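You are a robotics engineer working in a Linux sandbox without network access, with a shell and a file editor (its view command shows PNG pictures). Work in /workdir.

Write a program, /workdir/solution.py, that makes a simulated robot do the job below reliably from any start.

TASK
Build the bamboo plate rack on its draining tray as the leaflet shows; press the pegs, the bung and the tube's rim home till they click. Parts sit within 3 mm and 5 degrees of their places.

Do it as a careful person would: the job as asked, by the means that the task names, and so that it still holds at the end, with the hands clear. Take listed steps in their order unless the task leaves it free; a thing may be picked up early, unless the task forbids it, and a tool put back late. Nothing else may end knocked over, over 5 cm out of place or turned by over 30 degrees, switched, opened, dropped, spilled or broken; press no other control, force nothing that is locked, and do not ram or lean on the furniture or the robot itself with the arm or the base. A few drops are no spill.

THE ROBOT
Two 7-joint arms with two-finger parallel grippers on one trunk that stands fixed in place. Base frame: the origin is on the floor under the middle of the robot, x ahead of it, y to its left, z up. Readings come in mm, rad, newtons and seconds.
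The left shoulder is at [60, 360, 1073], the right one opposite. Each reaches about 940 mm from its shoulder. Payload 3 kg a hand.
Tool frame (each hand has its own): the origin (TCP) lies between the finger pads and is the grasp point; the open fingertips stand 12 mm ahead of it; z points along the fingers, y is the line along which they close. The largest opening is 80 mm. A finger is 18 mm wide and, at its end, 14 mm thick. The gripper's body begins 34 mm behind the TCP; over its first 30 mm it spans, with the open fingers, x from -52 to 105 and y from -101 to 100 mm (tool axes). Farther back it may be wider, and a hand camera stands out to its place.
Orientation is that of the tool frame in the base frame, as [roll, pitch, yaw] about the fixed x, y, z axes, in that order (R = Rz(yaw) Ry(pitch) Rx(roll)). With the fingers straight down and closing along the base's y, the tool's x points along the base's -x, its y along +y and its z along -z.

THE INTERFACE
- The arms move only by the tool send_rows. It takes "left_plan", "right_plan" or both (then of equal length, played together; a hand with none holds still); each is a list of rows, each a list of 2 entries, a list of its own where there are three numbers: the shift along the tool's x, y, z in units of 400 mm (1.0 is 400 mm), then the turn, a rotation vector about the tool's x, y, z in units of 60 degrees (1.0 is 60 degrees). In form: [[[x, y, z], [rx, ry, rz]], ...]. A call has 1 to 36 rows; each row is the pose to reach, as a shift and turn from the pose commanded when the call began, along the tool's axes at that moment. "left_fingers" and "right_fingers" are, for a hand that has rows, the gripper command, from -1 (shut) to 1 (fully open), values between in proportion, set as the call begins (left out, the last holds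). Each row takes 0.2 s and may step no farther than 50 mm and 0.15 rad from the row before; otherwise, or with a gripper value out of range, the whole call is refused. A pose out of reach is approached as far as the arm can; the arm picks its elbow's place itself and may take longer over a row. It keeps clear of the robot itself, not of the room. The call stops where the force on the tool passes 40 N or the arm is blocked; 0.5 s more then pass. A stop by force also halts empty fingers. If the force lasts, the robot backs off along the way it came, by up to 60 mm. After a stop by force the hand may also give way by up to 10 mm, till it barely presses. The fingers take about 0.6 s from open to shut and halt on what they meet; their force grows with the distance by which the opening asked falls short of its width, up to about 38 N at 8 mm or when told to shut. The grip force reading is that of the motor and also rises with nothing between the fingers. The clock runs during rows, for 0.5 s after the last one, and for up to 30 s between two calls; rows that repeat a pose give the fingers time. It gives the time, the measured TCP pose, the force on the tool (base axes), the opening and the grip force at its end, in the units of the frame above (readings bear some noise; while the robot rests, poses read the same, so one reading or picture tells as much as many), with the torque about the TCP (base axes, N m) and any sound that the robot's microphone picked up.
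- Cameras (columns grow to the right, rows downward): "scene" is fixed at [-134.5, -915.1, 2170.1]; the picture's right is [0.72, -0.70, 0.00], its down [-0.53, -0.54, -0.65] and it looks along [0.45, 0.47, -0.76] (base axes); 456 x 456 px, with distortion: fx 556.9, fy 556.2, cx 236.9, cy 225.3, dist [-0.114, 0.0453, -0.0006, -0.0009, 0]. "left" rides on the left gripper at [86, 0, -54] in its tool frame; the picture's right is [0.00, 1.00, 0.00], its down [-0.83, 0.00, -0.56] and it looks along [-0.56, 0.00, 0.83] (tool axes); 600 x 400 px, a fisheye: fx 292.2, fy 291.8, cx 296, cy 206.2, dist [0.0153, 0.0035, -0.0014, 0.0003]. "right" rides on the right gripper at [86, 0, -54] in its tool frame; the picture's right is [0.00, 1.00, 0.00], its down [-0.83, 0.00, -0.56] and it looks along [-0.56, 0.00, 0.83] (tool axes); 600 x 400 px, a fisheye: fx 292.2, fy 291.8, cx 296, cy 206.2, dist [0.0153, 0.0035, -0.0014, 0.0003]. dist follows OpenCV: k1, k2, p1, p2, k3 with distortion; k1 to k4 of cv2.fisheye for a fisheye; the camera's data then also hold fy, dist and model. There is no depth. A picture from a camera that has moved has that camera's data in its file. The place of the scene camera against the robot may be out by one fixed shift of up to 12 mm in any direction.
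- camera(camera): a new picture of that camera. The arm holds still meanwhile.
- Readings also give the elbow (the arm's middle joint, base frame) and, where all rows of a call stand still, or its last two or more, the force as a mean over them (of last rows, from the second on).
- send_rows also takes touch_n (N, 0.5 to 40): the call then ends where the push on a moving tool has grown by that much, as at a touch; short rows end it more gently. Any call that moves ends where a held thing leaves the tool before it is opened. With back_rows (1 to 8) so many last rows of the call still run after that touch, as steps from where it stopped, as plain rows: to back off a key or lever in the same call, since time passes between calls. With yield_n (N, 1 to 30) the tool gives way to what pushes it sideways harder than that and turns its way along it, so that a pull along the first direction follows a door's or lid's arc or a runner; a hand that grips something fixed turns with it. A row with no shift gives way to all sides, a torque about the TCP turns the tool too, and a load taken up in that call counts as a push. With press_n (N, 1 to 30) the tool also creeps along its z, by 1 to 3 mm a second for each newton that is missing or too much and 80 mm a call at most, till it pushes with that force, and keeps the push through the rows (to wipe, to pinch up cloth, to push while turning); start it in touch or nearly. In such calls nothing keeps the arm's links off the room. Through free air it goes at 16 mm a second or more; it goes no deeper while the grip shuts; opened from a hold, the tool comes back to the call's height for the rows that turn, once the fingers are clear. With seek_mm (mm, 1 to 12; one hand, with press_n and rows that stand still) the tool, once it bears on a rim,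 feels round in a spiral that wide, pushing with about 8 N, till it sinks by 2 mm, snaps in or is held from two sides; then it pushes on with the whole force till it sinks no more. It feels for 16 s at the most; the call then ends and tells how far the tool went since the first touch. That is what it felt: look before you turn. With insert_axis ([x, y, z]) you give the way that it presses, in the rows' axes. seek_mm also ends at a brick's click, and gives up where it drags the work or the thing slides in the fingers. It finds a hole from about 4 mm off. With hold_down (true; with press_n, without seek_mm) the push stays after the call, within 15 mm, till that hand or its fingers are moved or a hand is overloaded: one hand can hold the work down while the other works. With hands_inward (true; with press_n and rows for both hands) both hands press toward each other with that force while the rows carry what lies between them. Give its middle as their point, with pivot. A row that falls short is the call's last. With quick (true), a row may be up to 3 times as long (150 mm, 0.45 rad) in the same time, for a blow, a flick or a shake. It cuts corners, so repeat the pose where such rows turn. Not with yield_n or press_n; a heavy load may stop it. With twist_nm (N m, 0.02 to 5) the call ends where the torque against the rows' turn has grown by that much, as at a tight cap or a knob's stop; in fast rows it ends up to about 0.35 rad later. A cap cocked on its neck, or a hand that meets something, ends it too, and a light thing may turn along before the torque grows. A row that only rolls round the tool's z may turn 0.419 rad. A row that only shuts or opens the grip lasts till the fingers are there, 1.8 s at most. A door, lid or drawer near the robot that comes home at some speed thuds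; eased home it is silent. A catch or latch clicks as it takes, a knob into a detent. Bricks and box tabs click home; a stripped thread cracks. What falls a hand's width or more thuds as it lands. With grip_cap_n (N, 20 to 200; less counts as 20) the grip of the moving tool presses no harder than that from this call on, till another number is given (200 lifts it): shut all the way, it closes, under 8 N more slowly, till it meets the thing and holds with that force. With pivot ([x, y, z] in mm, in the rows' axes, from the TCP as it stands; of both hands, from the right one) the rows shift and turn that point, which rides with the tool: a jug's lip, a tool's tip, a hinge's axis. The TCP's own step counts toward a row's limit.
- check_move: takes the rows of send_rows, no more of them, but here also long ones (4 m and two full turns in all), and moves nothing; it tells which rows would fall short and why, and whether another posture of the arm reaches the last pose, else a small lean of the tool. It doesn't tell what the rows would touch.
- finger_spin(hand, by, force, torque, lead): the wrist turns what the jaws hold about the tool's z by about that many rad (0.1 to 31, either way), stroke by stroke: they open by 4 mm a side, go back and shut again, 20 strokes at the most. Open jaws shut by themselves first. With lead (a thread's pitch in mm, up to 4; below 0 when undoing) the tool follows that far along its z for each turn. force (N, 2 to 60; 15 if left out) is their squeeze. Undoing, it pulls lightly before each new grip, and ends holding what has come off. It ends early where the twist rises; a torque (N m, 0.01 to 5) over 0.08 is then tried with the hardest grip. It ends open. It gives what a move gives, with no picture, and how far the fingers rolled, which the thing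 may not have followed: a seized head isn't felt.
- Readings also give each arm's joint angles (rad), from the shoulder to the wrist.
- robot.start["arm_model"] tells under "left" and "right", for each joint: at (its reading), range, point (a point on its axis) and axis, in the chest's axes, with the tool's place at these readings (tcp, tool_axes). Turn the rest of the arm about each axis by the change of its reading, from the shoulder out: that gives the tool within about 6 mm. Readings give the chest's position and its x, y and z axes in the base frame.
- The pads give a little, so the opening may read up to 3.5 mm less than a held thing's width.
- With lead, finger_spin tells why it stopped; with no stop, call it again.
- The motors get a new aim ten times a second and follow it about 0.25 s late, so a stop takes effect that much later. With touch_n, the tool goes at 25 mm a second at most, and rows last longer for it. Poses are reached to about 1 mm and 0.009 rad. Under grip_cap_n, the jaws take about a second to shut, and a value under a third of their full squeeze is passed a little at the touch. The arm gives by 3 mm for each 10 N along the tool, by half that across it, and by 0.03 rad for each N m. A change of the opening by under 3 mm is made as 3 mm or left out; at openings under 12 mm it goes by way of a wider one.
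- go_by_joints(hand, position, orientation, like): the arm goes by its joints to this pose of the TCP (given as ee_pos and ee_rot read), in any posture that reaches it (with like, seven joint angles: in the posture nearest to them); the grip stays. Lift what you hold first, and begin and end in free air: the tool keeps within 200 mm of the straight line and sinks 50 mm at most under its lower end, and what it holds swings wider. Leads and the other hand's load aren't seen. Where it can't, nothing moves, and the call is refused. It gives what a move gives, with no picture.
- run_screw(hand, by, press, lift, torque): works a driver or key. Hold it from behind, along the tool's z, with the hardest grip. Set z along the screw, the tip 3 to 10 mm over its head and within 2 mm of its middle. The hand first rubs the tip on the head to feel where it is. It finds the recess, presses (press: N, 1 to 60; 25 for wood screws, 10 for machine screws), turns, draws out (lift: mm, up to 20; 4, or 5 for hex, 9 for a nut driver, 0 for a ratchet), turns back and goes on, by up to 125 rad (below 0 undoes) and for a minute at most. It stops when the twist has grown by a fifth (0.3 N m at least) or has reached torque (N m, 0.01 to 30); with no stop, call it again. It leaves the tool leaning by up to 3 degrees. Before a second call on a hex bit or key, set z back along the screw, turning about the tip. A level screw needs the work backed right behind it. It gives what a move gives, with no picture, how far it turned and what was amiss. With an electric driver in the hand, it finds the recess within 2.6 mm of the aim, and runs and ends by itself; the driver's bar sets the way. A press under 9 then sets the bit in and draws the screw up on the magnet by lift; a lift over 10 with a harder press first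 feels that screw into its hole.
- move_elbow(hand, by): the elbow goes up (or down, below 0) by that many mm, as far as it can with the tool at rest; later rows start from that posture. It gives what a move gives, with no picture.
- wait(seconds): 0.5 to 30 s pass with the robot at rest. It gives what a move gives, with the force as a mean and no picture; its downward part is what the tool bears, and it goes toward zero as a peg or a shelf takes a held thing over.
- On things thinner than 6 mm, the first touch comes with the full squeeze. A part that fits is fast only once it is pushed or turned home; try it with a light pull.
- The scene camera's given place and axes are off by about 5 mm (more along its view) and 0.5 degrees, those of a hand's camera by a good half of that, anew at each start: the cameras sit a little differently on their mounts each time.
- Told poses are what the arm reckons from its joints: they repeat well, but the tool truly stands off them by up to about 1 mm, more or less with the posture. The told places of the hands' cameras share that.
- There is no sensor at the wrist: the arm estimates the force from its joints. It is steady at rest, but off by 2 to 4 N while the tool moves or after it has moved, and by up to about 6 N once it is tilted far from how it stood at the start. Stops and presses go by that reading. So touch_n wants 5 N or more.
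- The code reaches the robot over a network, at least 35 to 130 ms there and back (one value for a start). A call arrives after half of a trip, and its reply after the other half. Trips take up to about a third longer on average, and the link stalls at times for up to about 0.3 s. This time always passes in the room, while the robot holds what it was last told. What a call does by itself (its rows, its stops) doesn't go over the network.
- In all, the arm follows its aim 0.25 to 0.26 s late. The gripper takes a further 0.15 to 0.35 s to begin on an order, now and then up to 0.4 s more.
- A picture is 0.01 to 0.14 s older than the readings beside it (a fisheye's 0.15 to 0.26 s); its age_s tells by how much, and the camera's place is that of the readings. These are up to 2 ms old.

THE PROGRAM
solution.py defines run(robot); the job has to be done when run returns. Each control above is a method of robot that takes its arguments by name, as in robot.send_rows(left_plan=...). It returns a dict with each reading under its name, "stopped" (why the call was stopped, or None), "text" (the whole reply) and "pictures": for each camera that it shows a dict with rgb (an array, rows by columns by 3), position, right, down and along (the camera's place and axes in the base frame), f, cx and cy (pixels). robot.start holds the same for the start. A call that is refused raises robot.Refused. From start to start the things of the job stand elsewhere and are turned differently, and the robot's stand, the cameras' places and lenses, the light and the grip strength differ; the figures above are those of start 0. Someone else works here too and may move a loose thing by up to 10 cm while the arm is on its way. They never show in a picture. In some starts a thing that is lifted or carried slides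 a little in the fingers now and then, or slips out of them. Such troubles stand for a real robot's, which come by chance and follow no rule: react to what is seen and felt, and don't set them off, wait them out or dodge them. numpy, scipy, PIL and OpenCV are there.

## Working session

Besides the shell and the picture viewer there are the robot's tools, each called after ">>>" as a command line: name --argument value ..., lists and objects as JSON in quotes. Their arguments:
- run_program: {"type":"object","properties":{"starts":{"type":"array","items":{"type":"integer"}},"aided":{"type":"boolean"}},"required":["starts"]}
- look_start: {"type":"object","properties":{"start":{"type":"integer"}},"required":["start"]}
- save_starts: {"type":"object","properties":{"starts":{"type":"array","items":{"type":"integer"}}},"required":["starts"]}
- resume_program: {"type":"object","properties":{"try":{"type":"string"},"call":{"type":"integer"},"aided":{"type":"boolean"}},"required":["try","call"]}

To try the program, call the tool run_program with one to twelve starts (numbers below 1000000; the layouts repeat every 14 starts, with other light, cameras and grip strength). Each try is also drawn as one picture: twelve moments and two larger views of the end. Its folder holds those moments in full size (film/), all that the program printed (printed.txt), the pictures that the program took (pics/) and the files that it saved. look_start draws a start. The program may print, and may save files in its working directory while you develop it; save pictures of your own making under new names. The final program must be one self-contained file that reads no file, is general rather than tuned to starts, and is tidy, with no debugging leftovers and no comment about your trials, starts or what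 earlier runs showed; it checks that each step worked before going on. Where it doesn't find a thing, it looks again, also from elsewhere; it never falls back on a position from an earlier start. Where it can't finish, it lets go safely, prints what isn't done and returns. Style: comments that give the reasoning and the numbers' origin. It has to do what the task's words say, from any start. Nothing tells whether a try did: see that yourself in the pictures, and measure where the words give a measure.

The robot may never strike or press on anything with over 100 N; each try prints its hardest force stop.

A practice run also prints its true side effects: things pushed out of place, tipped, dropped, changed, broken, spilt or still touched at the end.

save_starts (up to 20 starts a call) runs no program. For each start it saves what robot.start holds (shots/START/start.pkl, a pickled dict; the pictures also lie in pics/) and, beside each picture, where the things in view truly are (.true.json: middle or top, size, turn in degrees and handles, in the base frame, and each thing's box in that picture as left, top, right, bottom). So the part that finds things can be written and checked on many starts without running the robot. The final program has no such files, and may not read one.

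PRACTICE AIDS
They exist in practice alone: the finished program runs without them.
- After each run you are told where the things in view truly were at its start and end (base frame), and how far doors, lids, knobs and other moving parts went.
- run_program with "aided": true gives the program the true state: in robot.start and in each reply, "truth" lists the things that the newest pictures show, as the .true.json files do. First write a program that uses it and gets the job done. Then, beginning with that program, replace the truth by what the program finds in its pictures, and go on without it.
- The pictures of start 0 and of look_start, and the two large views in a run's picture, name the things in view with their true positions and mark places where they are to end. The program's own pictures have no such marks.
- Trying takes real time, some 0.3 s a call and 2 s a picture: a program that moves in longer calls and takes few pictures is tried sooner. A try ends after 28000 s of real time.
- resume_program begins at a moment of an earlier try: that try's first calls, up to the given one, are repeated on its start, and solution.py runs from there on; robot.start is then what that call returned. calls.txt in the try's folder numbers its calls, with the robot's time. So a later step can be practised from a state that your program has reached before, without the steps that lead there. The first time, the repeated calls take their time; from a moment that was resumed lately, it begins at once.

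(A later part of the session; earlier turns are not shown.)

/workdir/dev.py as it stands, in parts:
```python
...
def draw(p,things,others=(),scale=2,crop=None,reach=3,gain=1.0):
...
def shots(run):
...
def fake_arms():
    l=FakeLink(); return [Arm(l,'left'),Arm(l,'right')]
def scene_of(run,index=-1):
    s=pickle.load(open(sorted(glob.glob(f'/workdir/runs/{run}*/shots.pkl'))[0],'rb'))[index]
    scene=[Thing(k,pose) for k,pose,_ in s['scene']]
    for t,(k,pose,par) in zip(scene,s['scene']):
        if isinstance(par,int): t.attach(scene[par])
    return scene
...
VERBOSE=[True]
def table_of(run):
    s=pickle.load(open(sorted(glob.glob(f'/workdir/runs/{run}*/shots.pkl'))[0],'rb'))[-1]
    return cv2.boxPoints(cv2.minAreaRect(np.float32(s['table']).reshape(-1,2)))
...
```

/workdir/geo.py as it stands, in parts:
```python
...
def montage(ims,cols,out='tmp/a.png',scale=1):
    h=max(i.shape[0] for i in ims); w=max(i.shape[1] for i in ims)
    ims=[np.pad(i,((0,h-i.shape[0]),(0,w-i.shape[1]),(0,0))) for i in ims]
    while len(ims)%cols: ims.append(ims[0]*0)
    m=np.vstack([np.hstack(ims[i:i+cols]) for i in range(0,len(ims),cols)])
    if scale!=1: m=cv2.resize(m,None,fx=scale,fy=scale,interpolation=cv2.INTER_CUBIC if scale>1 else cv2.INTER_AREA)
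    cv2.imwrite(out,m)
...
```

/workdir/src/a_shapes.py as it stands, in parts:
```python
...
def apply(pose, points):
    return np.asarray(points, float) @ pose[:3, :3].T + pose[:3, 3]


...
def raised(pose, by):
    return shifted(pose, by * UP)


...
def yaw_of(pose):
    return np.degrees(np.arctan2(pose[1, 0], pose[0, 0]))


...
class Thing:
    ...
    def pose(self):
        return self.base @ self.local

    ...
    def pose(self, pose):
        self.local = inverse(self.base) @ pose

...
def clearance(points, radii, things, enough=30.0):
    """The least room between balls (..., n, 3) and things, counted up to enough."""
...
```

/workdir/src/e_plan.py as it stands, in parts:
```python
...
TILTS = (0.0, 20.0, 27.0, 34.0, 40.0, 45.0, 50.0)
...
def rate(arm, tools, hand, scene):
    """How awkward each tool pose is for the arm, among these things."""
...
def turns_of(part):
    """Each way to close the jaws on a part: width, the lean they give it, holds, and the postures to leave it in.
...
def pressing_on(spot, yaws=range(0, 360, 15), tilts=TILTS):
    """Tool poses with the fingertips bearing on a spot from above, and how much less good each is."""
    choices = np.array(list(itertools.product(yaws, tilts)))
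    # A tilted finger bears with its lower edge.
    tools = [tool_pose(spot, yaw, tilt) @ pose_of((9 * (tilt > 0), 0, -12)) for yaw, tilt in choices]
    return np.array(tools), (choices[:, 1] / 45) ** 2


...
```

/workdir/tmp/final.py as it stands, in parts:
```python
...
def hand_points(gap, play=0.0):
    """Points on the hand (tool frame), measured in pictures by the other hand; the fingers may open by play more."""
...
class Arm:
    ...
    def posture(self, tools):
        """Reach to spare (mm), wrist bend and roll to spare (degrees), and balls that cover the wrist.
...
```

>>> run_program --starts '[127,128,129,130,131,132,133,134,135,136,137,138]'

```text
start 127: the program ran to its end; ended at 1205 s after 500 calls; force stops 0; side effects: none; picture: runs/057_start127/film.png
truly, at the start (base frame, mm): draining tray middle [749.0, -100.0, 751.0], turned -88.0 degrees; rack foot middle [597.0, 28.0, 752.0], turned -105.0 degrees; rack rail middle [793.0, 184.0, 751.0], turned -8.0 degrees; rack foot middle [735.0, 126.0, 752.0], turned 2.0 degrees; rack rail middle [888.0, 377.0, 751.0], turned -147.0 degrees; drain sieve middle [562.0, -290.0, 744.0], turned -8.0 degrees; chopstick tube middle [705.0, -525.0, 792.0], turned -17.0 degrees; rack peg middle [684.0, -311.0, 784.0], turned -95.0 degrees; rack peg middle [728.0, -315.0, 784.0], turned -95.0 degrees; rack peg middle [772.0, -318.0, 784.0], turned -95.0 degrees; rack peg middle [816.0, -322.0, 784.0], turned -95.0 degrees; rack peg middle [860.0, -326.0, 784.0], turned -95.0 degrees; rack peg middle [681.0, -355.0, 784.0], turned -95.0 degrees; rack peg middle [725.0, -359.0, 784.0], turned -95.0 degrees; rack peg middle [769.0, -362.0, 784.0], turned -95.0 degrees; rack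 peg middle [812.0, -366.0, 784.0], turned -95.0 degrees
truly, at the end (base frame, mm): draining tray middle [763.0, -106.0, 751.0], turned -84.0 degrees; rack foot middle [768.0, -164.0, 756.0], turned -174.0 degrees; rack rail middle [797.0, -65.0, 765.0], turned -84.0 degrees; rack foot middle [750.0, 27.0, 756.0], turned 6.0 degrees; rack rail middle [721.0, -73.0, 765.0], turned 96.0 degrees; drain sieve middle [562.0, -290.0, 744.0], turned -8.0 degrees; chopstick tube middle [705.0, -525.0, 792.0], turned -17.0 degrees; rack peg middle [790.0, 7.0, 804.0], turned -69.0 degrees; rack peg middle [773.0, -217.0, 751.0], turned 164.0 degrees; rack peg middle [797.0, -64.0, 804.0], turned -84.0 degrees; rack peg middle [718.0, -37.0, 804.0], turned -99.0 degrees; rack peg middle [804.0, -136.0, 804.0], turned -114.0 degrees; rack peg middle [728.0, -145.0, 804.0], turned -99.0 degrees; rack peg middle [793.0, -29.0, 804.0], turned -130.0 degrees; rack peg middle [721.0, -73.0, 804.0], turned -99.0 degrees; rack peg middle [800.0, -100.0, 805.0], turned -99.0 degrees
Not finished: no hand can take the peg.
Still to be fitted: 1 x tube, 1 x rim, 1 x sieve, 1 x peg

start 128: the program ran to its end; ended at 944 s after 413 calls; force stops 0; side effects: none; picture: runs/057_start128/film.png
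truly, at the start (base frame, mm): draining tray middle [762.0, -68.0, 751.0], turned -91.0 degrees; rack foot middle [601.0, 42.0, 752.0], turned -105.0 degrees; rack rail middle [754.0, 314.0, 751.0], turned 0.0 degrees; rack foot middle [833.0, 207.0, 752.0], turned 55.0 degrees; rack rail middle [731.0, 464.0, 751.0], turned -19.0 degrees; drain sieve middle [580.0, -150.0, 744.0], turned 30.0 degrees; chopstick tube middle [629.0, -369.0, 792.0], turned -37.0 degrees; rack peg middle [740.0, -285.0, 784.0], turned -91.0 degrees; rack peg middle [784.0, -285.0, 784.0], turned -91.0 degrees; rack peg middle [828.0, -286.0, 784.0], turned -91.0 degrees; rack peg middle [872.0, -287.0, 784.0], turned -91.0 degrees; rack peg middle [916.0, -287.0, 784.0], turned -91.0 degrees; rack peg middle [739.0, -328.0, 784.0], turned -91.0 degrees; rack peg middle [783.0, -329.0, 784.0], turned -91.0 degrees; rack peg middle [827.0, -330.0, 784.0], turned -91.0 degrees; rack peg middle [871.0, -331.0, 784.0], turned -91.0 degrees
truly, at the end (base frame, mm): draining tray middle [763.0, -66.0, 751.0], turned -91.0 degrees; rack foot middle [766.0, 68.0, 756.0], turned 179.0 degrees; rack rail middle [726.0, -28.0, 765.0], turned -91.0 degrees; rack foot middle [763.0, -124.0, 756.0], turned -1.0 degrees; rack rail middle [802.0, -28.0, 765.0], turned -91.0 degrees; drain sieve middle [796.0, -188.0, 748.0], turned 30.0 degrees; chopstick tube middle [795.0, -188.0, 805.0], turned -30.0 degrees; rack peg middle [803.0, 44.0, 804.0], turned -16.0 degrees; rack peg middle [802.0, 8.0, 804.0], turned -30.0 degrees; rack peg middle [802.0, -28.0, 804.0], turned -46.0 degrees; rack peg middle [801.0, -64.0, 804.0], turned -121.0 degrees; rack peg middle [801.0, -100.0, 804.0],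 turned 44.0 degrees; rack peg middle [727.0, 44.0, 804.0], turned -90.0 degrees; rack peg middle [726.0, 9.0, 804.0], turned -75.0 degrees; rack peg middle [726.0, -27.0, 804.0], turned -75.0 degrees; rack peg middle [725.0, -64.0, 804.0], turned 44.0 degrees
The rack is built.

start 129: the program ran to its end; ended at 1012 s after 443 calls; force stops 0; side effects: none; picture: runs/057_start129/film.png
truly, at the start (base frame, mm): draining tray middle [761.0, -61.0, 751.0], turned -87.0 degrees; rack foot middle [853.0, 146.0, 752.0], turned -173.0 degrees; rack rail middle [821.0, 428.0, 751.0], turned 162.0 degrees; rack foot middle [707.0, 293.0, 752.0], turned 1.0 degrees; rack rail middle [921.0, 244.0, 751.0], turned 11.0 degrees; drain sieve middle [638.0, -488.0, 744.0], turned 161.0 degrees; chopstick tube middle [882.0, -451.0, 792.0], turned -58.0 degrees; rack peg middle [649.0, -273.0, 784.0], turned -106.0 degrees; rack peg middle [691.0, -286.0, 784.0], turned -106.0 degrees; rack peg middle [734.0, -298.0, 784.0], turned -106.0 degrees; rack peg middle [776.0, -311.0, 784.0], turned -106.0 degrees; rack peg middle [818.0, -323.0, 784.0], turned -106.0 degrees; rack peg middle [637.0, -316.0, 784.0], turned -106.0 degrees; rack peg middle [679.0, -328.0, 784.0], turned -106.0 degrees; rack peg middle [721.0, -341.0, 784.0], turned -106.0 degrees; rack peg middle [763.0, -353.0, 784.0], turned -106.0 degrees
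truly, at the end (base frame, mm): draining tray middle [758.0, -61.0, 751.0], turned -87.0 degrees; rack foot middle [760.0, -119.0, 756.0], turned -177.0 degrees; rack rail middle [793.0, -21.0, 765.0], turned 93.0 degrees; rack foot middle [751.0, 73.0, 756.0], turned 3.0 degrees; rack rail middle [717.0, -24.0, 765.0], turned -87.0 degrees; drain sieve middle [798.0, -182.0, 748.0], turned 162.0 degrees; chopstick tube middle [797.0, -181.0, 805.0], turned -58.0 degrees; rack peg middle [797.0, -93.0, 804.0], turned -42.0 degrees; rack peg middle [795.0, -56.0, 804.0], turned -102.0 degrees; rack peg middle [717.0, -23.0, 804.0], turned -101.0 degrees; rack peg middle [719.0, -60.0, 804.0], turned -103.0 degrees; rack peg middle [721.0, -96.0, 804.0], turned -102.0 degrees; rack peg middle [714.0, 48.0, 804.0], turned -102.0 degrees; rack peg middle [716.0, 12.0, 804.0], turned -102.0 degrees; rack peg middle [793.0, -21.0, 804.0], turned 168.0 degrees; rack peg middle [792.0, 15.0, 804.0], turned 153.0 degrees
The rack is built.

start 130: the program ran to its end; ended at 1082 s after 464 calls; force stops 0; side effects: none; picture: runs/057_start130/film.png
truly, at the start (base frame, mm): draining tray middle [763.0, -51.0, 751.0], turned -179.0 degrees; rack foot middle [832.0, 93.0, 752.0], turned -3.0 degrees; rack rail middle [760.0, 245.0, 751.0], turned 0.0 degrees; rack foot middle [609.0, 151.0, 752.0], turned 151.0 degrees; rack rail middle [711.0, 373.0, 751.0], turned 135.0 degrees; drain sieve middle [583.0, -537.0, 744.0], turned -25.0 degrees; chopstick tube middle [892.0, -231.0, 792.0], turned -20.0 degrees; rack peg middle [717.0, -385.0, 784.0], turned -68.0 degrees; rack peg middle [758.0, -368.0, 784.0], turned -68.0 degrees;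 rack peg middle [799.0, -352.0, 784.0], turned -68.0 degrees; rack peg middle [839.0, -335.0, 784.0], turned -68.0 degrees; rack peg middle [880.0, -318.0, 784.0], turned -68.0 degrees; rack peg middle [734.0, -426.0, 784.0], turned -68.0 degrees; rack peg middle [775.0, -409.0, 784.0], turned -68.0 degrees; rack peg middle [816.0, -392.0, 784.0], turned -68.0 degrees; rack peg middle [856.0, -376.0, 784.0], turned -68.0 degrees
truly, at the end (base frame, mm): draining tray middle [718.0, -61.0, 751.0], turned -179.0 degrees; rack foot middle [661.0, -61.0, 756.0], turned 91.0 degrees; rack rail middle [756.0, -22.0, 765.0], turned 1.0 degrees; rack foot middle [853.0, -58.0, 756.0], turned 91.0 degrees; rack rail middle [758.0, -98.0, 765.0], turned 1.0 degrees; chopstick tube middle [597.0, -96.0, 805.0], turned -21.0 degrees; rack peg middle [686.0, -98.0, 804.0], turned -74.0 degrees; rack peg middle [720.0, -22.0, 804.0], turned -74.0 degrees; rack peg middle [756.0, -22.0, 804.0], turned -74.0 degrees; rack peg middle [794.0, -97.0, 804.0], turned -104.0 degrees; rack peg middle [828.0, -21.0, 804.0], turned -104.0 degrees; rack peg middle [684.0, -23.0, 804.0], turned -60.0 degrees; rack peg middle [722.0, -98.0, 804.0], turned -75.0 degrees; rack peg middle [758.0, -97.0, 804.0], turned -74.0 degrees; rack peg middle [792.0, -21.0, 804.0], turned -29.0 degrees; rack peg middle [830.0, -97.0, 804.0], turned -60.0 degrees
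The rack is built.

start 131: the program ran to its end; ended at 431 s after 179 calls; force stops 0; side effects: none; picture: runs/057_start131/film.png
truly, at the start (base frame, mm): draining tray middle [701.0, 44.0, 751.0], turned -97.0 degrees; rack foot middle [713.0, 278.0, 752.0], turned 1.0 degrees; rack rail middle [898.0, 141.0, 751.0], turned 104.0 degrees; rack foot middle [829.0, 367.0, 752.0], turned 19.0 degrees; rack rail middle [671.0, 472.0, 751.0], turned 68.0 degrees; drain sieve middle [564.0, -224.0, 744.0], turned 99.0 degrees; chopstick tube middle [744.0, -371.0, 792.0], turned 99.0 degrees; rack peg middle [664.0, -192.0, 784.0], turned -96.0 degrees; rack peg middle [707.0, -196.0, 784.0], turned -96.0 degrees; rack peg middle [751.0, -201.0, 784.0], turned -96.0 degrees; rack peg middle [795.0, -205.0, 784.0], turned -96.0 degrees; rack peg middle [839.0, -210.0, 784.0], turned -96.0 degrees; rack peg middle [659.0, -236.0, 784.0], turned -96.0 degrees; rack peg middle [703.0, -240.0, 784.0], turned -96.0 degrees; rack peg middle [747.0, -245.0, 784.0], turned -96.0 degrees; rack peg middle [791.0, -249.0, 784.0], turned -96.0 degrees
truly, at the end (base frame, mm): draining tray middle [702.0, 44.0, 751.0], turned -97.0 degrees; rack foot middle [718.0, 176.0, 756.0], turned -7.0 degrees; rack rail middle [941.0, 96.0, 751.0], turned 107.0 degrees; rack foot middle [695.0, -14.0, 756.0], turned -7.0 degrees; rack rail middle [745.0, 77.0, 765.0], turned 83.0 degrees; drain sieve middle [564.0, -224.0, 744.0], turned 99.0 degrees; chopstick tube middle [744.0, -371.0, 792.0], turned 99.0 degrees; rack peg middle [664.0, -192.0, 784.0], turned -96.0 degrees; rack peg middle [707.0, -196.0, 784.0], turned -96.0 degrees; rack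 peg middle [751.0, -201.0, 784.0], turned -96.0 degrees; rack peg middle [795.0, -205.0, 784.0], turned -96.0 degrees; rack peg middle [839.0, -210.0, 784.0], turned -96.0 degrees; rack peg middle [659.0, -236.0, 784.0], turned -96.0 degrees; rack peg middle [703.0, -240.0, 784.0], turned -96.0 degrees; rack peg middle [747.0, -245.0, 784.0], turned -96.0 degrees; rack peg middle [791.0, -249.0, 784.0], turned -96.0 degrees
Not finished: no hand can take the rail.
Still to be fitted: 1 x tube, 1 x rail, 1 x rim, 1 x sieve, 10 x peg

start 132: the program ran to its end; ended at 1140 s after 499 calls; force stops 0; side effects: none; picture: runs/057_start132/film.png
truly, at the start (base frame, mm): draining tray middle [717.0, 95.0, 751.0], turned 15.0 degrees; rack foot middle [692.0, 317.0, 752.0], turned -13.0 degrees; rack rail middle [704.0, 440.0, 751.0], turned -4.0 degrees; rack foot middle [891.0, 282.0, 752.0], turned 21.0 degrees; rack rail middle [790.0, 563.0, 751.0], turned 30.0 degrees; drain sieve middle [742.0, -355.0, 744.0], turned 59.0 degrees; chopstick tube middle [579.0, -156.0, 792.0], turned 121.0 degrees; rack peg middle [681.0, -88.0, 784.0], turned -92.0 degrees; rack peg middle [725.0, -89.0, 784.0], turned -92.0 degrees; rack peg middle [769.0, -90.0, 784.0], turned -92.0 degrees; rack peg middle [813.0, -92.0, 784.0], turned -92.0 degrees; rack peg middle [857.0, -93.0, 784.0], turned -92.0 degrees; rack peg middle [680.0, -132.0, 784.0], turned -92.0 degrees; rack peg middle [724.0, -133.0, 784.0], turned -92.0 degrees; rack peg middle [768.0, -134.0, 784.0], turned -92.0 degrees; rack peg middle [812.0, -136.0, 784.0], turned -92.0 degrees
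truly, at the end (base frame, mm): draining tray middle [719.0, 97.0, 751.0], turned 15.0 degrees; rack foot middle [590.0, 63.0, 756.0], turned -75.0 degrees; rack rail middle [693.0, 51.0, 765.0], turned 14.0 degrees; rack foot middle [776.0, 111.0, 756.0], turned -75.0 degrees; rack rail middle [674.0, 124.0, 765.0], turned 15.0 degrees; chopstick tube middle [829.0, 160.0, 805.0], turned 116.0 degrees; rack peg middle [604.0, 106.0, 804.0], turned -91.0 degrees; rack peg middle [658.0, 42.0, 804.0], turned -90.0 degrees; rack peg middle [693.0, 51.0, 804.0], turned -91.0 degrees; rack peg middle [709.0, 133.0, 804.0], turned -76.0 degrees; rack peg middle [763.0, 69.0, 804.0], turned -90.0 degrees; rack peg middle [623.0, 33.0, 804.0], turned -45.0 degrees; rack peg middle [639.0, 115.0, 804.0], turned -91.0 degrees; rack peg middle [675.0, 125.0, 804.0], turned -91.0 degrees; rack peg middle [728.0, 60.0, 804.0], turned -91.0 degrees; rack peg middle [743.0, 142.0, 804.0], turned -75.0 degrees
The rack is built.

start 133: the program ran to its end; ended at 1052 s after 461 calls; force stops 0; side effects: none; picture: runs/057_start133/film.png
truly, at the start (base frame, mm): draining tray middle [788.0, -101.0, 751.0], turned -80.0 degrees; rack foot middle [735.0, 116.0, 752.0], turned 1.0 degrees; rack rail middle [760.0, 245.0, 751.0], turned 0.0 degrees; rack foot middle [669.0, 165.0, 752.0], turned -177.0 degrees; rack rail middle [781.0, 371.0, 751.0], turned 30.0 degrees; drain sieve middle [631.0, -367.0, 744.0], turned 140.0 degrees; chopstick tube middle [576.0, -459.0, 792.0], turned -38.0 degrees; rack peg middle [735.0, -370.0, 784.0], turned -81.0 degrees; rack peg middle [778.0, -363.0, 784.0], turned -81.0 degrees; rack peg middle [822.0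, -356.0, 784.0], turned -81.0 degrees; rack peg middle [865.0, -349.0, 784.0], turned -81.0 degrees; rack peg middle [908.0, -342.0, 784.0], turned -81.0 degrees; rack peg middle [742.0, -413.0, 784.0], turned -81.0 degrees; rack peg middle [785.0, -406.0, 784.0], turned -81.0 degrees; rack peg middle [829.0, -399.0, 784.0], turned -81.0 degrees; rack peg middle [872.0, -392.0, 784.0], turned -81.0 degrees
truly, at the end (base frame, mm): draining tray middle [791.0, -97.0, 751.0], turned -79.0 degrees; rack foot middle [766.0, 34.0, 756.0], turned 11.0 degrees; rack rail middle [746.0, -68.0, 765.0], turned -79.0 degrees; rack foot middle [801.0, -154.0, 756.0], turned -169.0 degrees; rack rail middle [821.0, -53.0, 765.0], turned 101.0 degrees; chopstick tube middle [848.0, -210.0, 805.0], turned -42.0 degrees; rack peg middle [834.0, -123.0, 804.0], turned -49.0 degrees; rack peg middle [828.0, -88.0, 804.0], turned -79.0 degrees; rack peg middle [821.0, -53.0, 804.0], turned 11.0 degrees; rack peg middle [814.0, -17.0, 804.0], turned -34.0 degrees; rack peg middle [807.0, 18.0, 804.0], turned -64.0 degrees; rack peg middle [733.0, 3.0, 804.0], turned -79.0 degrees; rack peg middle [739.0, -32.0, 804.0], turned -94.0 degrees; rack peg middle [746.0, -67.0, 804.0], turned -94.0 degrees; rack peg middle [753.0, -103.0, 804.0], turned 70.0 degrees; rack peg middle [759.0, -138.0, 804.0], turned 56.0 degrees
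The rack is built.

start 134: the program ran to its end; ended at 934 s after 413 calls; force stops 0; side effects: none; picture: runs/057_start134/film.png
truly, at the start (base frame, mm): draining tray middle [758.0, 36.0, 751.0], turned -91.0 degrees; rack foot middle [849.0, 274.0, 752.0], turned -6.0 degrees; rack rail middle [786.0, 376.0, 751.0], turned 1.0 degrees; rack foot middle [650.0, 332.0, 752.0], turned -4.0 degrees; rack rail middle [703.0, 469.0, 751.0], turned 17.0 degrees; drain sieve middle [699.0, -350.0, 744.0], turned -119.0 degrees; chopstick tube middle [819.0, -418.0, 792.0], turned 54.0 degrees; rack peg middle [672.0, -173.0, 784.0], turned -90.0 degrees; rack peg middle [716.0, -173.0, 784.0], turned -90.0 degrees; rack peg middle [760.0, -173.0, 784.0], turned -90.0 degrees; rack peg middle [804.0, -173.0, 784.0], turned -90.0 degrees; rack peg middle [848.0, -173.0, 784.0], turned -90.0 degrees; rack peg middle [672.0, -217.0, 784.0], turned -90.0 degrees; rack peg middle [716.0, -217.0, 784.0], turned -90.0 degrees; rack peg middle [760.0, -217.0, 784.0], turned -90.0 degrees; rack peg middle [804.0, -217.0, 784.0], turned -90.0 degrees
truly, at the end (base frame, mm): draining tray middle [763.0, 34.0, 751.0], turned -91.0 degrees; rack foot middle [761.0, -25.0, 756.0], turned -1.0 degrees; rack rail middle [801.0, 70.0, 765.0], turned -91.0 degrees; rack foot middle [765.0, 167.0, 756.0], turned -1.0 degrees; rack rail middle [725.0, 71.0, 765.0], turned -91.0 degrees; chopstick tube middle [794.0, -89.0, 805.0], turned 55.0 degrees; rack peg middle [802.0, 142.0, 804.0], turned -76.0 degrees; rack peg middle [801.0, 106.0, 804.0], turned 0.0 degrees; rack peg middle [801.0, 70.0, 804.0], turned -1.0 degrees; rack peg middle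 [800.0, 34.0, 804.0], turned -1.0 degrees; rack peg middle [799.0, -2.0, 804.0], turned -46.0 degrees; rack peg middle [726.0, 144.0, 804.0], turned -76.0 degrees; rack peg middle [726.0, 107.0, 804.0], turned 14.0 degrees; rack peg middle [725.0, 72.0, 804.0], turned -76.0 degrees; rack peg middle [724.0, 36.0, 804.0], turned -76.0 degrees; rack peg middle [723.0, 0.0, 804.0], turned -106.0 degrees
The rack is built.

start 135: the program ran to its end; ended at 976 s after 396 calls; force stops 0; side effects: none; picture: runs/057_start135/film.png
truly, at the start (base frame, mm): draining tray middle [744.0, -44.0, 751.0], turned 99.0 degrees; rack foot middle [699.0, 420.0, 752.0], turned 114.0 degrees; rack rail middle [678.0, 245.0, 751.0], turned 0.0 degrees; rack foot middle [829.0, 173.0, 752.0], turned 2.0 degrees; rack rail middle [762.0, 289.0, 751.0], turned 3.0 degrees; drain sieve middle [570.0, -227.0, 744.0], turned -149.0 degrees; chopstick tube middle [929.0, -390.0, 792.0], turned -138.0 degrees; rack peg middle [631.0, -323.0, 784.0], turned -97.0 degrees; rack peg middle [675.0, -328.0, 784.0], turned -97.0 degrees; rack peg middle [718.0, -334.0, 784.0], turned -97.0 degrees; rack peg middle [762.0, -340.0, 784.0], turned -97.0 degrees; rack peg middle [806.0, -345.0, 784.0], turned -97.0 degrees; rack peg middle [625.0, -366.0, 784.0], turned -97.0 degrees; rack peg middle [669.0, -372.0, 784.0], turned -97.0 degrees; rack peg middle [713.0, -378.0, 784.0], turned -97.0 degrees; rack peg middle [756.0, -383.0, 784.0], turned -97.0 degrees
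truly, at the end (base frame, mm): draining tray middle [748.0, -43.0, 751.0], turned 99.0 degrees; rack foot middle [739.0, 14.0, 756.0], turned -171.0 degrees; rack rail middle [716.0, -87.0, 765.0], turned -81.0 degrees; rack foot middle [769.0, -176.0, 756.0], turned 9.0 degrees; rack rail middle [791.0, -76.0, 765.0], turned -81.0 degrees; drain sieve middle [695.0, 73.0, 748.0], turned -154.0 degrees; chopstick tube middle [695.0, 72.0, 805.0], turned -132.0 degrees; rack peg middle [780.0, -5.0, 804.0], turned -96.0 degrees; rack peg middle [786.0, -40.0, 804.0], turned -96.0 degrees; rack peg middle [792.0, -76.0, 804.0], turned -96.0 degrees; rack peg middle [797.0, -111.0, 804.0], turned -97.0 degrees; rack peg middle [802.0, -147.0, 804.0], turned -96.0 degrees; rack peg middle [705.0, -16.0, 804.0], turned -96.0 degrees; rack peg middle [711.0, -51.0, 804.0], turned -96.0 degrees; rack peg middle [716.0, -87.0, 804.0], turned -96.0 degrees; rack peg middle [722.0, -123.0, 804.0], turned -97.0 degrees
The rack is built.

start 136: the program ran to its end; ended at 960 s after 420 calls; force stops 0; side effects: none; picture: runs/057_start136/film.png
truly, at the start (base frame, mm): draining tray middle [788.0, 2.0, 751.0], turned -78.0 degrees; rack foot middle [774.0, 240.0, 752.0], turned 3.0 degrees; rack rail middle [690.0, 491.0, 751.0], turned -17.0 degrees; rack foot middle [615.0, 227.0, 752.0], turned -80.0 degrees; rack rail middle [820.0, 343.0, 751.0], turned 170.0 degrees; drain sieve middle [603.0, -461.0, 744.0], turned 57.0 degrees; chopstick tube middle [844.0, -416.0, 792.0], turned -60.0 degrees; rack peg middle [636.0, -227.0, 784.0], turned -92.0 degrees; rack peg middle [680.0, -228.0, 784.0], turned -92.0 degrees; rack peg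 middle [724.0, -230.0, 784.0], turned -92.0 degrees; rack peg middle [768.0, -231.0, 784.0], turned -92.0 degrees; rack peg middle [812.0, -232.0, 784.0], turned -92.0 degrees; rack peg middle [635.0, -271.0, 784.0], turned -92.0 degrees; rack peg middle [679.0, -272.0, 784.0], turned -92.0 degrees; rack peg middle [723.0, -274.0, 784.0], turned -92.0 degrees; rack peg middle [767.0, -275.0, 784.0], turned -92.0 degrees
truly, at the end (base frame, mm): draining tray middle [758.0, 1.0, 751.0], turned -78.0 degrees; rack foot middle [729.0, 132.0, 756.0], turned 12.0 degrees; rack rail middle [786.0, 46.0, 765.0], turned -78.0 degrees; rack foot middle [769.0, -56.0, 756.0], turned -168.0 degrees; rack rail middle [712.0, 30.0, 765.0], turned 102.0 degrees; chopstick tube middle [816.0, -112.0, 805.0], turned -63.0 degrees; rack peg middle [771.0, 116.0, 804.0], turned -63.0 degrees; rack peg middle [779.0, 81.0, 804.0], turned 12.0 degrees; rack peg middle [786.0, 46.0, 804.0], turned -3.0 degrees; rack peg middle [794.0, 11.0, 804.0], turned -3.0 degrees; rack peg middle [801.0, -24.0, 804.0], turned -78.0 degrees; rack peg middle [727.0, -40.0, 804.0], turned -93.0 degrees; rack peg middle [719.0, -5.0, 804.0], turned -93.0 degrees; rack peg middle [711.0, 31.0, 804.0], turned -93.0 degrees; rack peg middle [704.0, 66.0, 804.0], turned -93.0 degrees; rack peg middle [696.0, 101.0, 804.0], turned -93.0 degrees
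The rack is built.

start 137: the program ran to its end; ended at 923 s after 404 calls; force stops 0; side effects: none; picture: runs/057_start137/film.png
truly, at the start (base frame, mm): draining tray middle [766.0, -76.0, 751.0], turned 174.0 degrees; rack foot middle [650.0, 157.0, 752.0], turned 53.0 degrees; rack rail middle [841.0, 336.0, 751.0], turned -177.0 degrees; rack foot middle [809.0, 220.0, 752.0], turned -33.0 degrees; rack rail middle [674.0, 420.0, 751.0], turned 15.0 degrees; drain sieve middle [684.0, -437.0, 744.0], turned 36.0 degrees; chopstick tube middle [771.0, -439.0, 792.0], turned -71.0 degrees; rack peg middle [610.0, -285.0, 784.0], turned -74.0 degrees; rack peg middle [652.0, -273.0, 784.0], turned -74.0 degrees; rack peg middle [694.0, -261.0, 784.0], turned -74.0 degrees; rack peg middle [737.0, -249.0, 784.0], turned -74.0 degrees; rack peg middle [779.0, -237.0, 784.0], turned -74.0 degrees; rack peg middle [622.0, -328.0, 784.0], turned -74.0 degrees; rack peg middle [664.0, -316.0, 784.0], turned -74.0 degrees; rack peg middle [706.0, -303.0, 784.0], turned -74.0 degrees; rack peg middle [749.0, -291.0, 784.0], turned -74.0 degrees
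truly, at the end (base frame, mm): draining tray middle [724.0, -89.0, 751.0], turned 175.0 degrees; rack foot middle [857.0, -100.0, 756.0], turned 85.0 degrees; rack rail middle [765.0, -53.0, 765.0], turned 175.0 degrees; rack foot middle [665.0, -83.0, 756.0], turned -95.0 degrees; rack rail middle [757.0, -129.0, 765.0], turned 175.0 degrees; chopstick tube middle [599.0, -111.0, 805.0], turned -78.0 degrees; rack peg middle [829.0, -136.0, 804.0], turned -81.0 degrees; rack peg middle [800.0, -57.0, 804.0], turned -80.0 degrees; rack peg middle [765.0, -53.0, 804.0], turned -80.0 degrees; rack peg middle [729.0, -50.0, 804.0], turned -80.0 degrees; rack peg middle [693.0, -47.0, 804.0], turned -96.0 degrees; rack peg middle [836.0, -60.0, 804.0], turned -35.0 degrees; rack peg middle [793.0, -132.0, 804.0], turned -80.0 degrees; rack peg middle [757.0, -129.0, 804.0], turned -81.0 degrees; rack peg middle [721.0, -126.0, 804.0], turned -81.0 degrees; rack peg middle [686.0, -122.0, 804.0], turned -80.0 degrees
The rack is built.

start 138: the program ran to its end; ended at 1389 s after 593 calls; force stops 0; side effects: none; picture: runs/057_start138/film.png
truly, at the start (base frame, mm): draining tray middle [764.0, 93.0, 751.0], turned -8.0 degrees; rack foot middle [636.0, 330.0, 752.0], turned -16.0 degrees; rack rail middle [816.0, 408.0, 751.0], turned -177.0 degrees; rack foot middle [876.0, 313.0, 752.0], turned 165.0 degrees; rack rail middle [797.0, 484.0, 751.0], turned 15.0 degrees; drain sieve middle [921.0, -418.0, 744.0], turned -144.0 degrees; chopstick tube middle [957.0, -329.0, 792.0], turned 111.0 degrees; rack peg middle [670.0, -199.0, 784.0], turned -92.0 degrees; rack peg middle [714.0, -201.0, 784.0], turned -92.0 degrees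; rack peg middle [758.0, -203.0, 784.0], turned -92.0 degrees; rack peg middle [802.0, -204.0, 784.0], turned -92.0 degrees; rack peg middle [845.0, -206.0, 784.0], turned -92.0 degrees; rack peg middle [668.0, -243.0, 784.0], turned -92.0 degrees; rack peg middle [712.0, -245.0, 784.0], turned -92.0 degrees; rack peg middle [756.0, -247.0, 784.0], turned -92.0 degrees; rack peg middle [800.0, -248.0, 784.0], turned -92.0 degrees
truly, at the end (base frame, mm): draining tray middle [728.0, 123.0, 751.0], turned -9.0 degrees; rack foot middle [595.0, 142.0, 756.0], turned -99.0 degrees; rack rail middle [696.0, 166.0, 765.0], turned -9.0 degrees; rack foot middle [785.0, 114.0, 756.0], turned 81.0 degrees; rack rail middle [684.0, 90.0, 765.0], turned -9.0 degrees; drain sieve middle [854.0, 138.0, 748.0], turned -17.0 degrees; chopstick tube middle [854.0, 138.0, 805.0], turned 103.0 degrees; rack peg middle [625.0, 176.0, 804.0], turned -68.0 degrees; rack peg middle [696.0, 166.0, 804.0], turned -40.0 degrees; rack peg middle [731.0, 160.0, 804.0], turned -69.0 degrees; rack peg middle [767.0, 155.0, 804.0], turned -142.0 degrees; rack peg middle [613.0, 101.0, 804.0], turned -84.0 degrees; rack peg middle [648.0, 96.0, 804.0], turned -99.0 degrees; rack peg middle [684.0, 90.0, 804.0], turned -99.0 degrees; rack peg middle [719.0, 85.0, 804.0], turned -68.0 degrees; rack peg middle [755.0, 79.0, 804.0], turned -69.0 degrees
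The rack is built.
```

```bash
cd /workdir && ./st 057 | sed -E 's/ poke-?[01]\.[0-9]+//g; s/ \([0-9. ]+\)//g' | cut -c1-420; grep -nE "SLIP|TROUBLE|found|drag|plan rail|refit rail" runs/057_start131/log.txt | cut -c1-230 | head -50
```

```text
057_start127 buR 8.7 8.3 3.4 !24 | foL 0.5 | foR <foot is not where it was> {[598.25 -51.93 752. ] [-0. -0. 1.] pic90} | foR -0.8 | raL 1.3 | raL 1.2 | pe*1 | peR <peg slip> {[ 755.94 -207.78 749.92] [ 1. 0. -0.] pic198} DRAGpeg (right [-34.6 -0. 0. ] [ 734.95 -193.3 764.42] [ 15.64 -10.79 0. ] False) {[ 759.92 -211.24 749.92] [ 1. 0. -0.] pic215} DRAGpeg (right [60.42 20. -0. ] [ 735.59 -202.44 766.78] [16.52 -9.38 
057_start128 buR 2.7 !24 | foL 5.4 4.4 4.1 5.3 0.1 | foL 0.6 | raL 0.1 | raL 0.3 | pe*1 | peR 11.7 11.3 10.7 ~0.99 !15 | pe*3 | peR 17.2 11.9 5.2 !15 | pe*3 | peR 12.1 11.7 10.5 ~0.20 !15 | siR 0.4 | tuR 0.9 | riR 1.8 !24
057_start129 buR 7.9 7.4 8.4 8.6 7.5 8.8 8.5 7.8 8.4 9.5 2.6 !24 | foL 0.4 | foL 0.5 | raL 0.6 | raL 0.8 | peR 11.6 -0.2 | pe*7 | peR 11.7 10.8 ~1.80 !15 | pe*2 | siR -0.8 | tuR 1.0 | riR 1.5 !24
057_start130 pull left [-45.4  -12.16   0.  ] [-40.   -93.5   19.35] | buR 2.2 !24 | foR 1.1 poke5.92 ~0.12 | foL 0.7 | raL 0.4 | raL 0.2 | peR 12.0 0.1 | pe*1 | peR 12.1 10.4 ~0.80 !15 | pe*3 | peR 11.8 -0.0 | peR 12.1 10.9 ~4.88 !15 | pe*1 | peR 11.8 10.8 ~0.99 !15 | pe*2 | siR 1.9 1.1 | tuR 0.7 | riR <rim is not where it was> {[ 618.62 -448.75 746. ] [-0. -0. 1.] pic443} | riR 1.8 !24
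057_start131 buL 7.6 2.7 !24 | foL 0.5 | foL 0.5 | raL 0.6 | raL <rail is not where it was> {[940.26 94.72 751.01] [-0. -0. 1.] pic131} DRAGrail None <no hand can take rail> {[940.02 94.56 751.01] [-0. -0. 1.] pic140} DRAGrail None <no hand can take rail> {[940.07 94.62 751.01] [-0. -0. 1.] pic149} DRAGrail None <no hand can take rail> {[940.02 94.68 751.01] [-0. -0. 1.] pic158} DRAGrail None <no hand can take rail> 
057_start132 buR>rest down-0.69 | buL 2.9 !24 | foL 0.3 | foL 6.4 5.9 6.9 6.3 1.1 poke2.00 poke7.04 ~1.14 | raL 0.2 | raL <rail is not where it was> {[758.22 493.15 751.01] [-0. 0. 1.] pic155} | raL 0.5 | peL 11.8 -0.1 | peL 12.0 10.7 ~4.60 !15 | peR 11.8 11.1 ~5.29 !15 | pe*1 | peR 12.4 11.2 6.0 !24 | pe*1 | peL 12.2 -0.1 | peL 11.5 10.6 ~5.11 !15 | pe*2 | peR 11.9 10.9 ~4.81 !15 | peR 12.1 10.3 ~0.70 !15 | siR>rest
057_start133 buR 7.9 2.7 !24 | foL 0.3 | foR 0.4 poke2.00 poke6.55 ~6.25 poke6.45 <foot does not sit right> {[ 809.48 -155.07 755.5 ] [-0. 0. 1.] pic107} | foR 2.4 3.2 -2.6 | raL>rest down-0.49 | raR 0.9 | raL -0.0 | peR 11.9 0.0 | pe*9 | peR 12.3 6.1 !24 | siR 0.4 | tuR 0.7 | riR 1.6 !24
057_start134 buR 8.0 8.6 3.2 !24 | foL 0.6 | foL 1.5 poke5.52 ~0.22 | raL 0.6 | raL <rail is not where it was> {[736.5 388.26 751.01] [0. 0. 1.] pic143} | raL 0.6 | pe*1 | peL 12.2 11.0 ~1.00 !15 | pe*8 | siR 0.9 | tuR 0.6 | riR 1.9 !24
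057_start135 buR 3.1 !24 | foL 0.6 | foL 0.5 | raL 0.6 | raL 1.7 | pe*6 | peR 11.9 10.3 ~2.00 !15 | pe*1 | peR 12.3 10.3 ~0.80 !15 | pe*1 | siR -0.3 | tuR 0.1 | riR 1.6 !24
057_start136 pull left [-32.   0.   0.] [-90.  -93.5  17. ] | buR 7.2 7.8 2.7 !24 | foL 0.4 | foL 0.5 | raL 0.2 | raL 0.7 | pe*5 | peR 12.0 -0.2 | pe*1 | peR 12.0 8.0 !15 | pe*3 | siR 0.4 | tuR 0.5 | riR 1.4 !15
057_start137 pull left [-45.4  -12.16   0.  ] [-40.   -93.5   19.98] | buR 1.7 !24 | foR 0.8 | foL 0.2 | raL 1.3 | raL 0.2 | pe*2 | peR 12.1 10.3 ~0.49 !15 | pe*6 | peR 11.8 11.2 11.4 4.7 !15 | siR 1.7 | tuR 0.9 | riR 1.4 !24
057_start138 pull left [-33.23  33.23   0.  ] [-90.  -93.5  17. ] | buL 2.1 !24 | foL 0.3 | foL 1.0 poke6.79 ~0.79 | raL <rail slip> {[817.25 405.78 751.01] [-0. -0. 1.] pic120} | raL 0.7 | raL 0.4 | peL 12.0 0.1 | pe*1 | peR <peg slip> {[ 839.93 -118.49 746.42] [ 1. -0. -0.] pic220} | peR>rest <peg slip> {[ 847.14 -112.13 746.42] [-1. 0. -0.] pic237} | peR>rest down-0.38 {[ 660.4 -478.23 746.42] [-1. 0. 0.] pic260} 
140:plan rail left 0.00 [-112.01    0.     -0.  ] [-96.59  -0.    -0.  ] [ 0.  0. 18.] [742.27  75.24 764.51] [-0.  0.  1.] True
144:refit rail True ([ 0.25 -0.86 -0.  ] [ 0.   -0.   -0.07]) pic96
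177:plan rail left 2.23 [99.42 39.74 -7.81] [-96.83  40.    -0.  ] [-75.     0.    20.98] [667.33  84.61 764.51] [-0.  0.  1.] True
182:refit rail False ([0. 0. 0.] [0. 0. 0.]) pic120
183:TROUBLE the rail is not where it was
199:found rail ((rail True)) [940.26  94.72 751.01] [-0. -0.  1.] pic131
200:drag rail None
201:TROUBLE no hand can take the rail
215:found rail ((rail True)) [940.02  94.56 751.01] [-0. -0.  1.] pic140
216:drag rail None
217:TROUBLE no hand can take the rail
231:found rail ((rail True)) [940.07  94.62 751.01] [-0. -0.  1.] pic149
232:drag rail None
233:TROUBLE no hand can take the rail
247:found rail ((rail True)) [940.02  94.68 751.01] [-0. -0.  1.] pic158
248:drag rail None
249:TROUBLE no hand can take the rail
263:found rail ((rail True)) [940.02  94.68 751.01] [-0. -0.  1.] pic167
264:drag rail None
265:TROUBLE no hand can take the rail
279:found rail ((rail True)) [939.92  94.24 751.01] [-0. -0.  1.] pic176
280:drag rail None
281:TROUBLE no hand can take the rail
293:    self.drag(part)
295:  File "solution.py", line 2220, in drag
```

```bash
cd /workdir && grep -nE "SLIP|TROUBLE|found|drag" runs/057_start127/log.txt | cut -c1-230 | head -40
```

```text
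116:TROUBLE the foot is not where it was
133:found foot ((foot True)) [598.25 -51.93 752.  ] [-0. -0.  1.] pic90
304:SLIPPED peg [ 745.8  -187.38  779.26]
305:TROUBLE the peg slipped out of the fingers
322:found peg ((peg True)) [ 755.94 -207.78  749.92] [ 1.  0. -0.] pic198
323:drag peg (right [-34.6  -0.    0. ] [ 734.95 -193.3   764.42] [ 15.64 -10.79   0.  ] False)
347:found peg ((peg True)) [ 759.92 -211.24  749.92] [ 1.  0. -0.] pic215
348:drag peg (right [60.42 20.   -0.  ] [ 735.59 -202.44  766.78] [16.52 -9.38  0.  ] False)
370:found peg ((peg True)) [ 774.   -217.49  749.92] [ 1.  0. -0.] pic230
371:drag peg None
372:TROUBLE no hand can take the peg
388:found peg ((peg True)) [ 774.09 -217.17  749.92] [ 1.  0. -0.] pic239
389:drag peg None
390:TROUBLE no hand can take the peg
406:found peg ((peg True)) [ 774.02 -217.45  749.92] [ 1.  0. -0.] pic248
407:drag peg None
408:TROUBLE no hand can take the peg
424:found peg ((peg True)) [ 774.06 -217.23  749.92] [ 1.  0. -0.] pic257
425:drag peg None
426:TROUBLE no hand can take the peg
442:found peg ((peg True)) [ 774.14 -217.09  749.92] [ 1.  0. -0.] pic266
443:drag peg None
444:TROUBLE no hand can take the peg
460:found peg ((peg True)) [ 774.11 -216.95  749.92] [ 1.  0. -0.] pic275
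461:drag peg None
462:TROUBLE no hand can take the peg
802:drag peg None
803:TROUBLE no hand can take the peg
820:found peg ((peg True)) [ 774.82 -216.97  749.92] [ 1.  0. -0.] pic452
821:drag peg None
822:TROUBLE no hand can take the peg
838:found peg ((peg True)) [ 774.77 -216.69  749.92] [ 1.  0. -0.] pic461
839:drag peg None
840:TROUBLE no hand can take the peg
856:found peg ((peg True)) [ 774.85 -216.68  749.92] [ 1.  0. -0.] pic470
857:drag peg None
858:TROUBLE no hand can take the peg
874:found peg ((peg True)) [ 774.93 -216.8   749.92] [ 1.  0. -0.] pic479
875:drag peg None
876:TROUBLE no hand can take the peg
```

```bash
cd /workdir && cat > tmp/t_x.py <<'EOF'
from dev import *
ims=[]
for run,ns in (('057_start131',(120,131)),('057_start127',(198,215,230,479))):
    S={p.number:p for p in shots(run)}
    for n in ns:
        ks=[k for k in S if n-7<=k<=n and S[k].what in('round','found')] if n!=120 else [120]
        p=S[min(ks)]; sc=S[n].scene
        im=draw(p,[t for t in sc if t.kind!='leaflet'],scale=1.0,gain=1.4); cv2.putText(im,f'{run} {n}',(5,22),0,0.6,(0,0,255),2); ims.append(im)
montage(ims,2)
sc=scene_of('057_start131')
for t in sc:
    if t.parent is None: print(t.kind,t.middle,round(yaw_of(t.pose)))
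EOF
./py tmp/t_x.py
```

```text
tray [700.54  42.36 751.25] -97
leaflet [1076.44  -26.56  850.  ] 2
tube [ 745.98 -370.49  792.5 ] -4
holder [ 750.5  -222.26  747.51] -6
rail [939.92  94.24 751.01] 107
rim [ 923.09 -262.81  746.  ] 24
sieve [ 566.24 -223.46  744.5 ] 0
```

View /workdir/tmp/a.png

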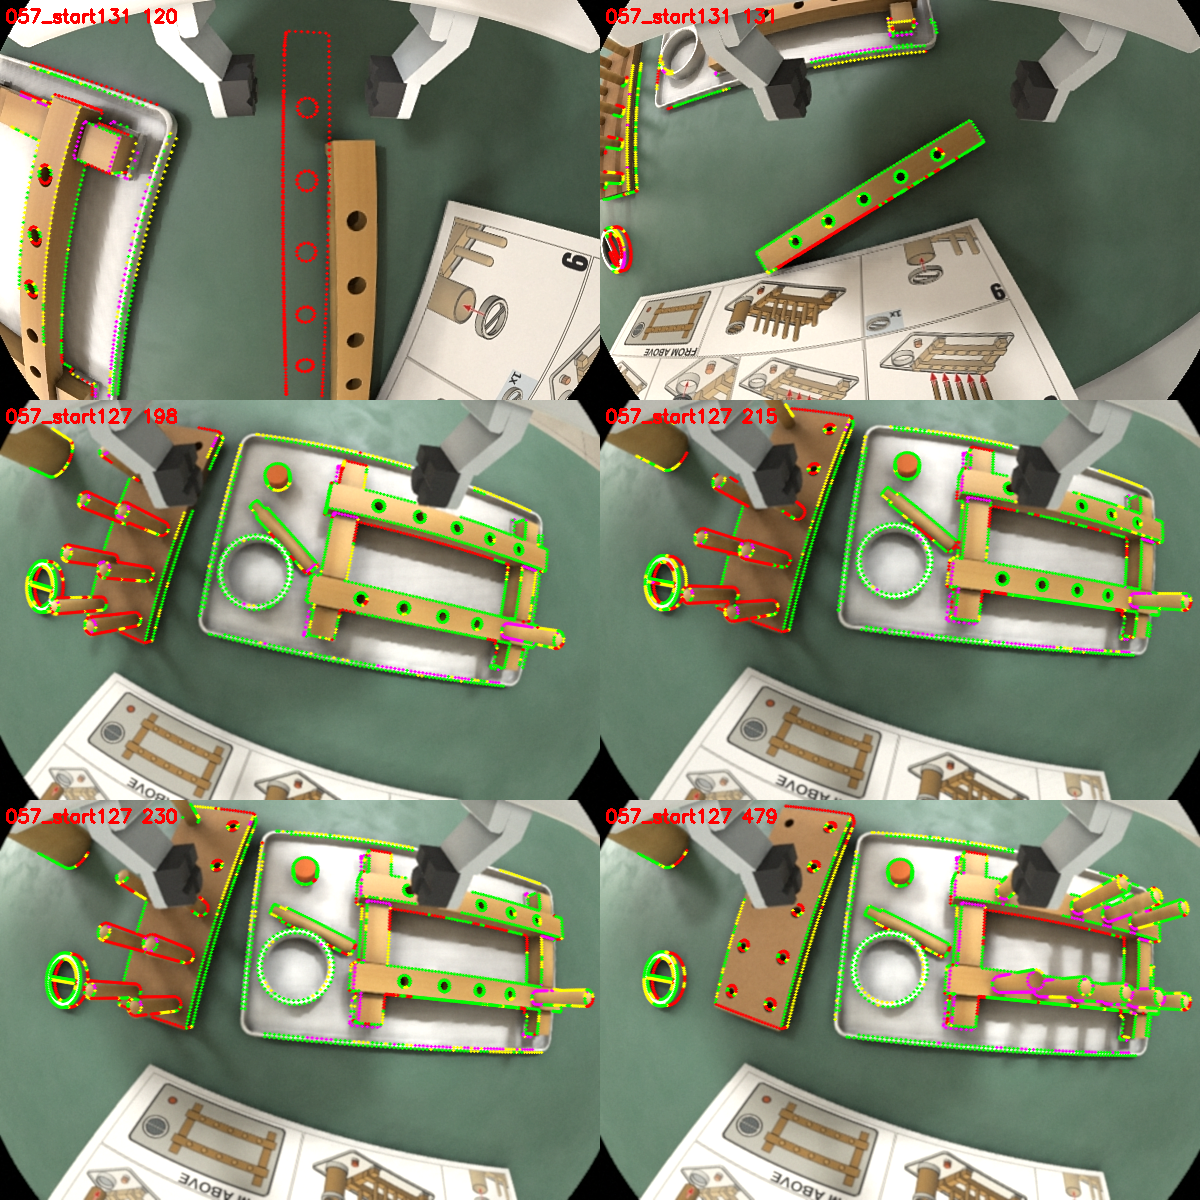

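```bash
cd /workdir && sed -n 80,120p dev.py; cat > tmp/t_x.py <<'EOF'
from dev import *
VERBOSE[0]=False
arms=fake_arms(); sc=scene_of('057_start131'); table=table_of('057_start131')
rail=[t for t in sc if t.kind=='rail' and t.parent is None][0]; others=[t for t in sc if t is not rail]
leaf=[t for t in sc if t.kind=='leaflet'][0]
print('leaflet',leaf.pose[:3,3],yaw_of(leaf.pose),'clear',clearance(rail.points,0,[leaf]), 'table',table)
holds=[(w,p@h) for w,p,hs,_ in turns_of(rail) for h in hs]; print(len(holds))
for off in (-105,-90,-60,0,60,90,105):
    tools,costs=pressing_on(apply(rail.pose,(off,0,22)),tilts=TILTS+(53,))
    for arm in arms:
        r=rate(arm,tools,hand_points(0),others); print(off,apply(rail.pose,(off,0,22)),arm.side,'reach',arm.posture(tools)[0].max().round(),arm.posture(raised(tools,45))[0].max().round(),'rate',r.min().round(2))
EOF
./py tmp/t_x.py
```

```text
        if isinstance(par,int): t.attach(scene[par])
    return scene
def note(*w):
    if VERBOSE[0]:
        def f(x):
            if isinstance(x,(tuple,list)): return '('+' '.join(f(y) for y in x)+')'
            return '%.2f'%x if isinstance(x,(float,np.floating)) else str(x)
        print(*[f(x) for x in w])
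VERBOSE=[True]
def table_of(run):
    s=pickle.load(open(sorted(glob.glob(f'/workdir/runs/{run}*/shots.pkl'))[0],'rb'))[-1]
    return cv2.boxPoints(cv2.minAreaRect(np.float32(s['table']).reshape(-1,2)))
def lean_of(pose): return np.degrees(np.arccos(np.clip(pose[2, 2], -1, 1)))
leaflet [978. -30. 740.] 2.0 clear -9.199271152129768 table [[ 512.  696.]
 [ 512. -596.]
 [1098. -596.]
 [1098.  696.]]
1592
-105 [971.22  -5.98 762.  ] left reach -78.0 -65.0 rate inf
-105 [971.22  -5.98 762.  ] right reach -73.0 -61.0 rate inf
-90 [966.75   8.34 762.  ] left reach -69.0 -56.0 rate inf
-90 [966.75   8.34 762.  ] right reach -75.0 -62.0 rate inf
-60 [957.81  36.97 762.  ] left reach -51.0 -39.0 rate inf
-60 [957.81  36.97 762.  ] right reach -77.0 -65.0 rate inf
0 [939.92  94.24 762.  ] left reach -18.0 -5.0 rate inf
0 [939.92  94.24 762.  ] right reach -86.0 -73.0 rate inf
60 [922.03 151.51 762.  ] left reach 13.0 26.0 rate 0.61
60 [922.03 151.51 762.  ] right reach -97.0 -85.0 rate inf
90 [913.09 180.15 762.  ] left reach 27.0 41.0 rate 0.05
90 [913.09 180.15 762.  ] right reach -104.0 -92.0 rate inf
105 [908.61 194.47 762.  ] left reach 34.0 48.0 rate 0.0
105 [908.61 194.47 762.  ] right reach -108.0 -96.0 rate inf
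```

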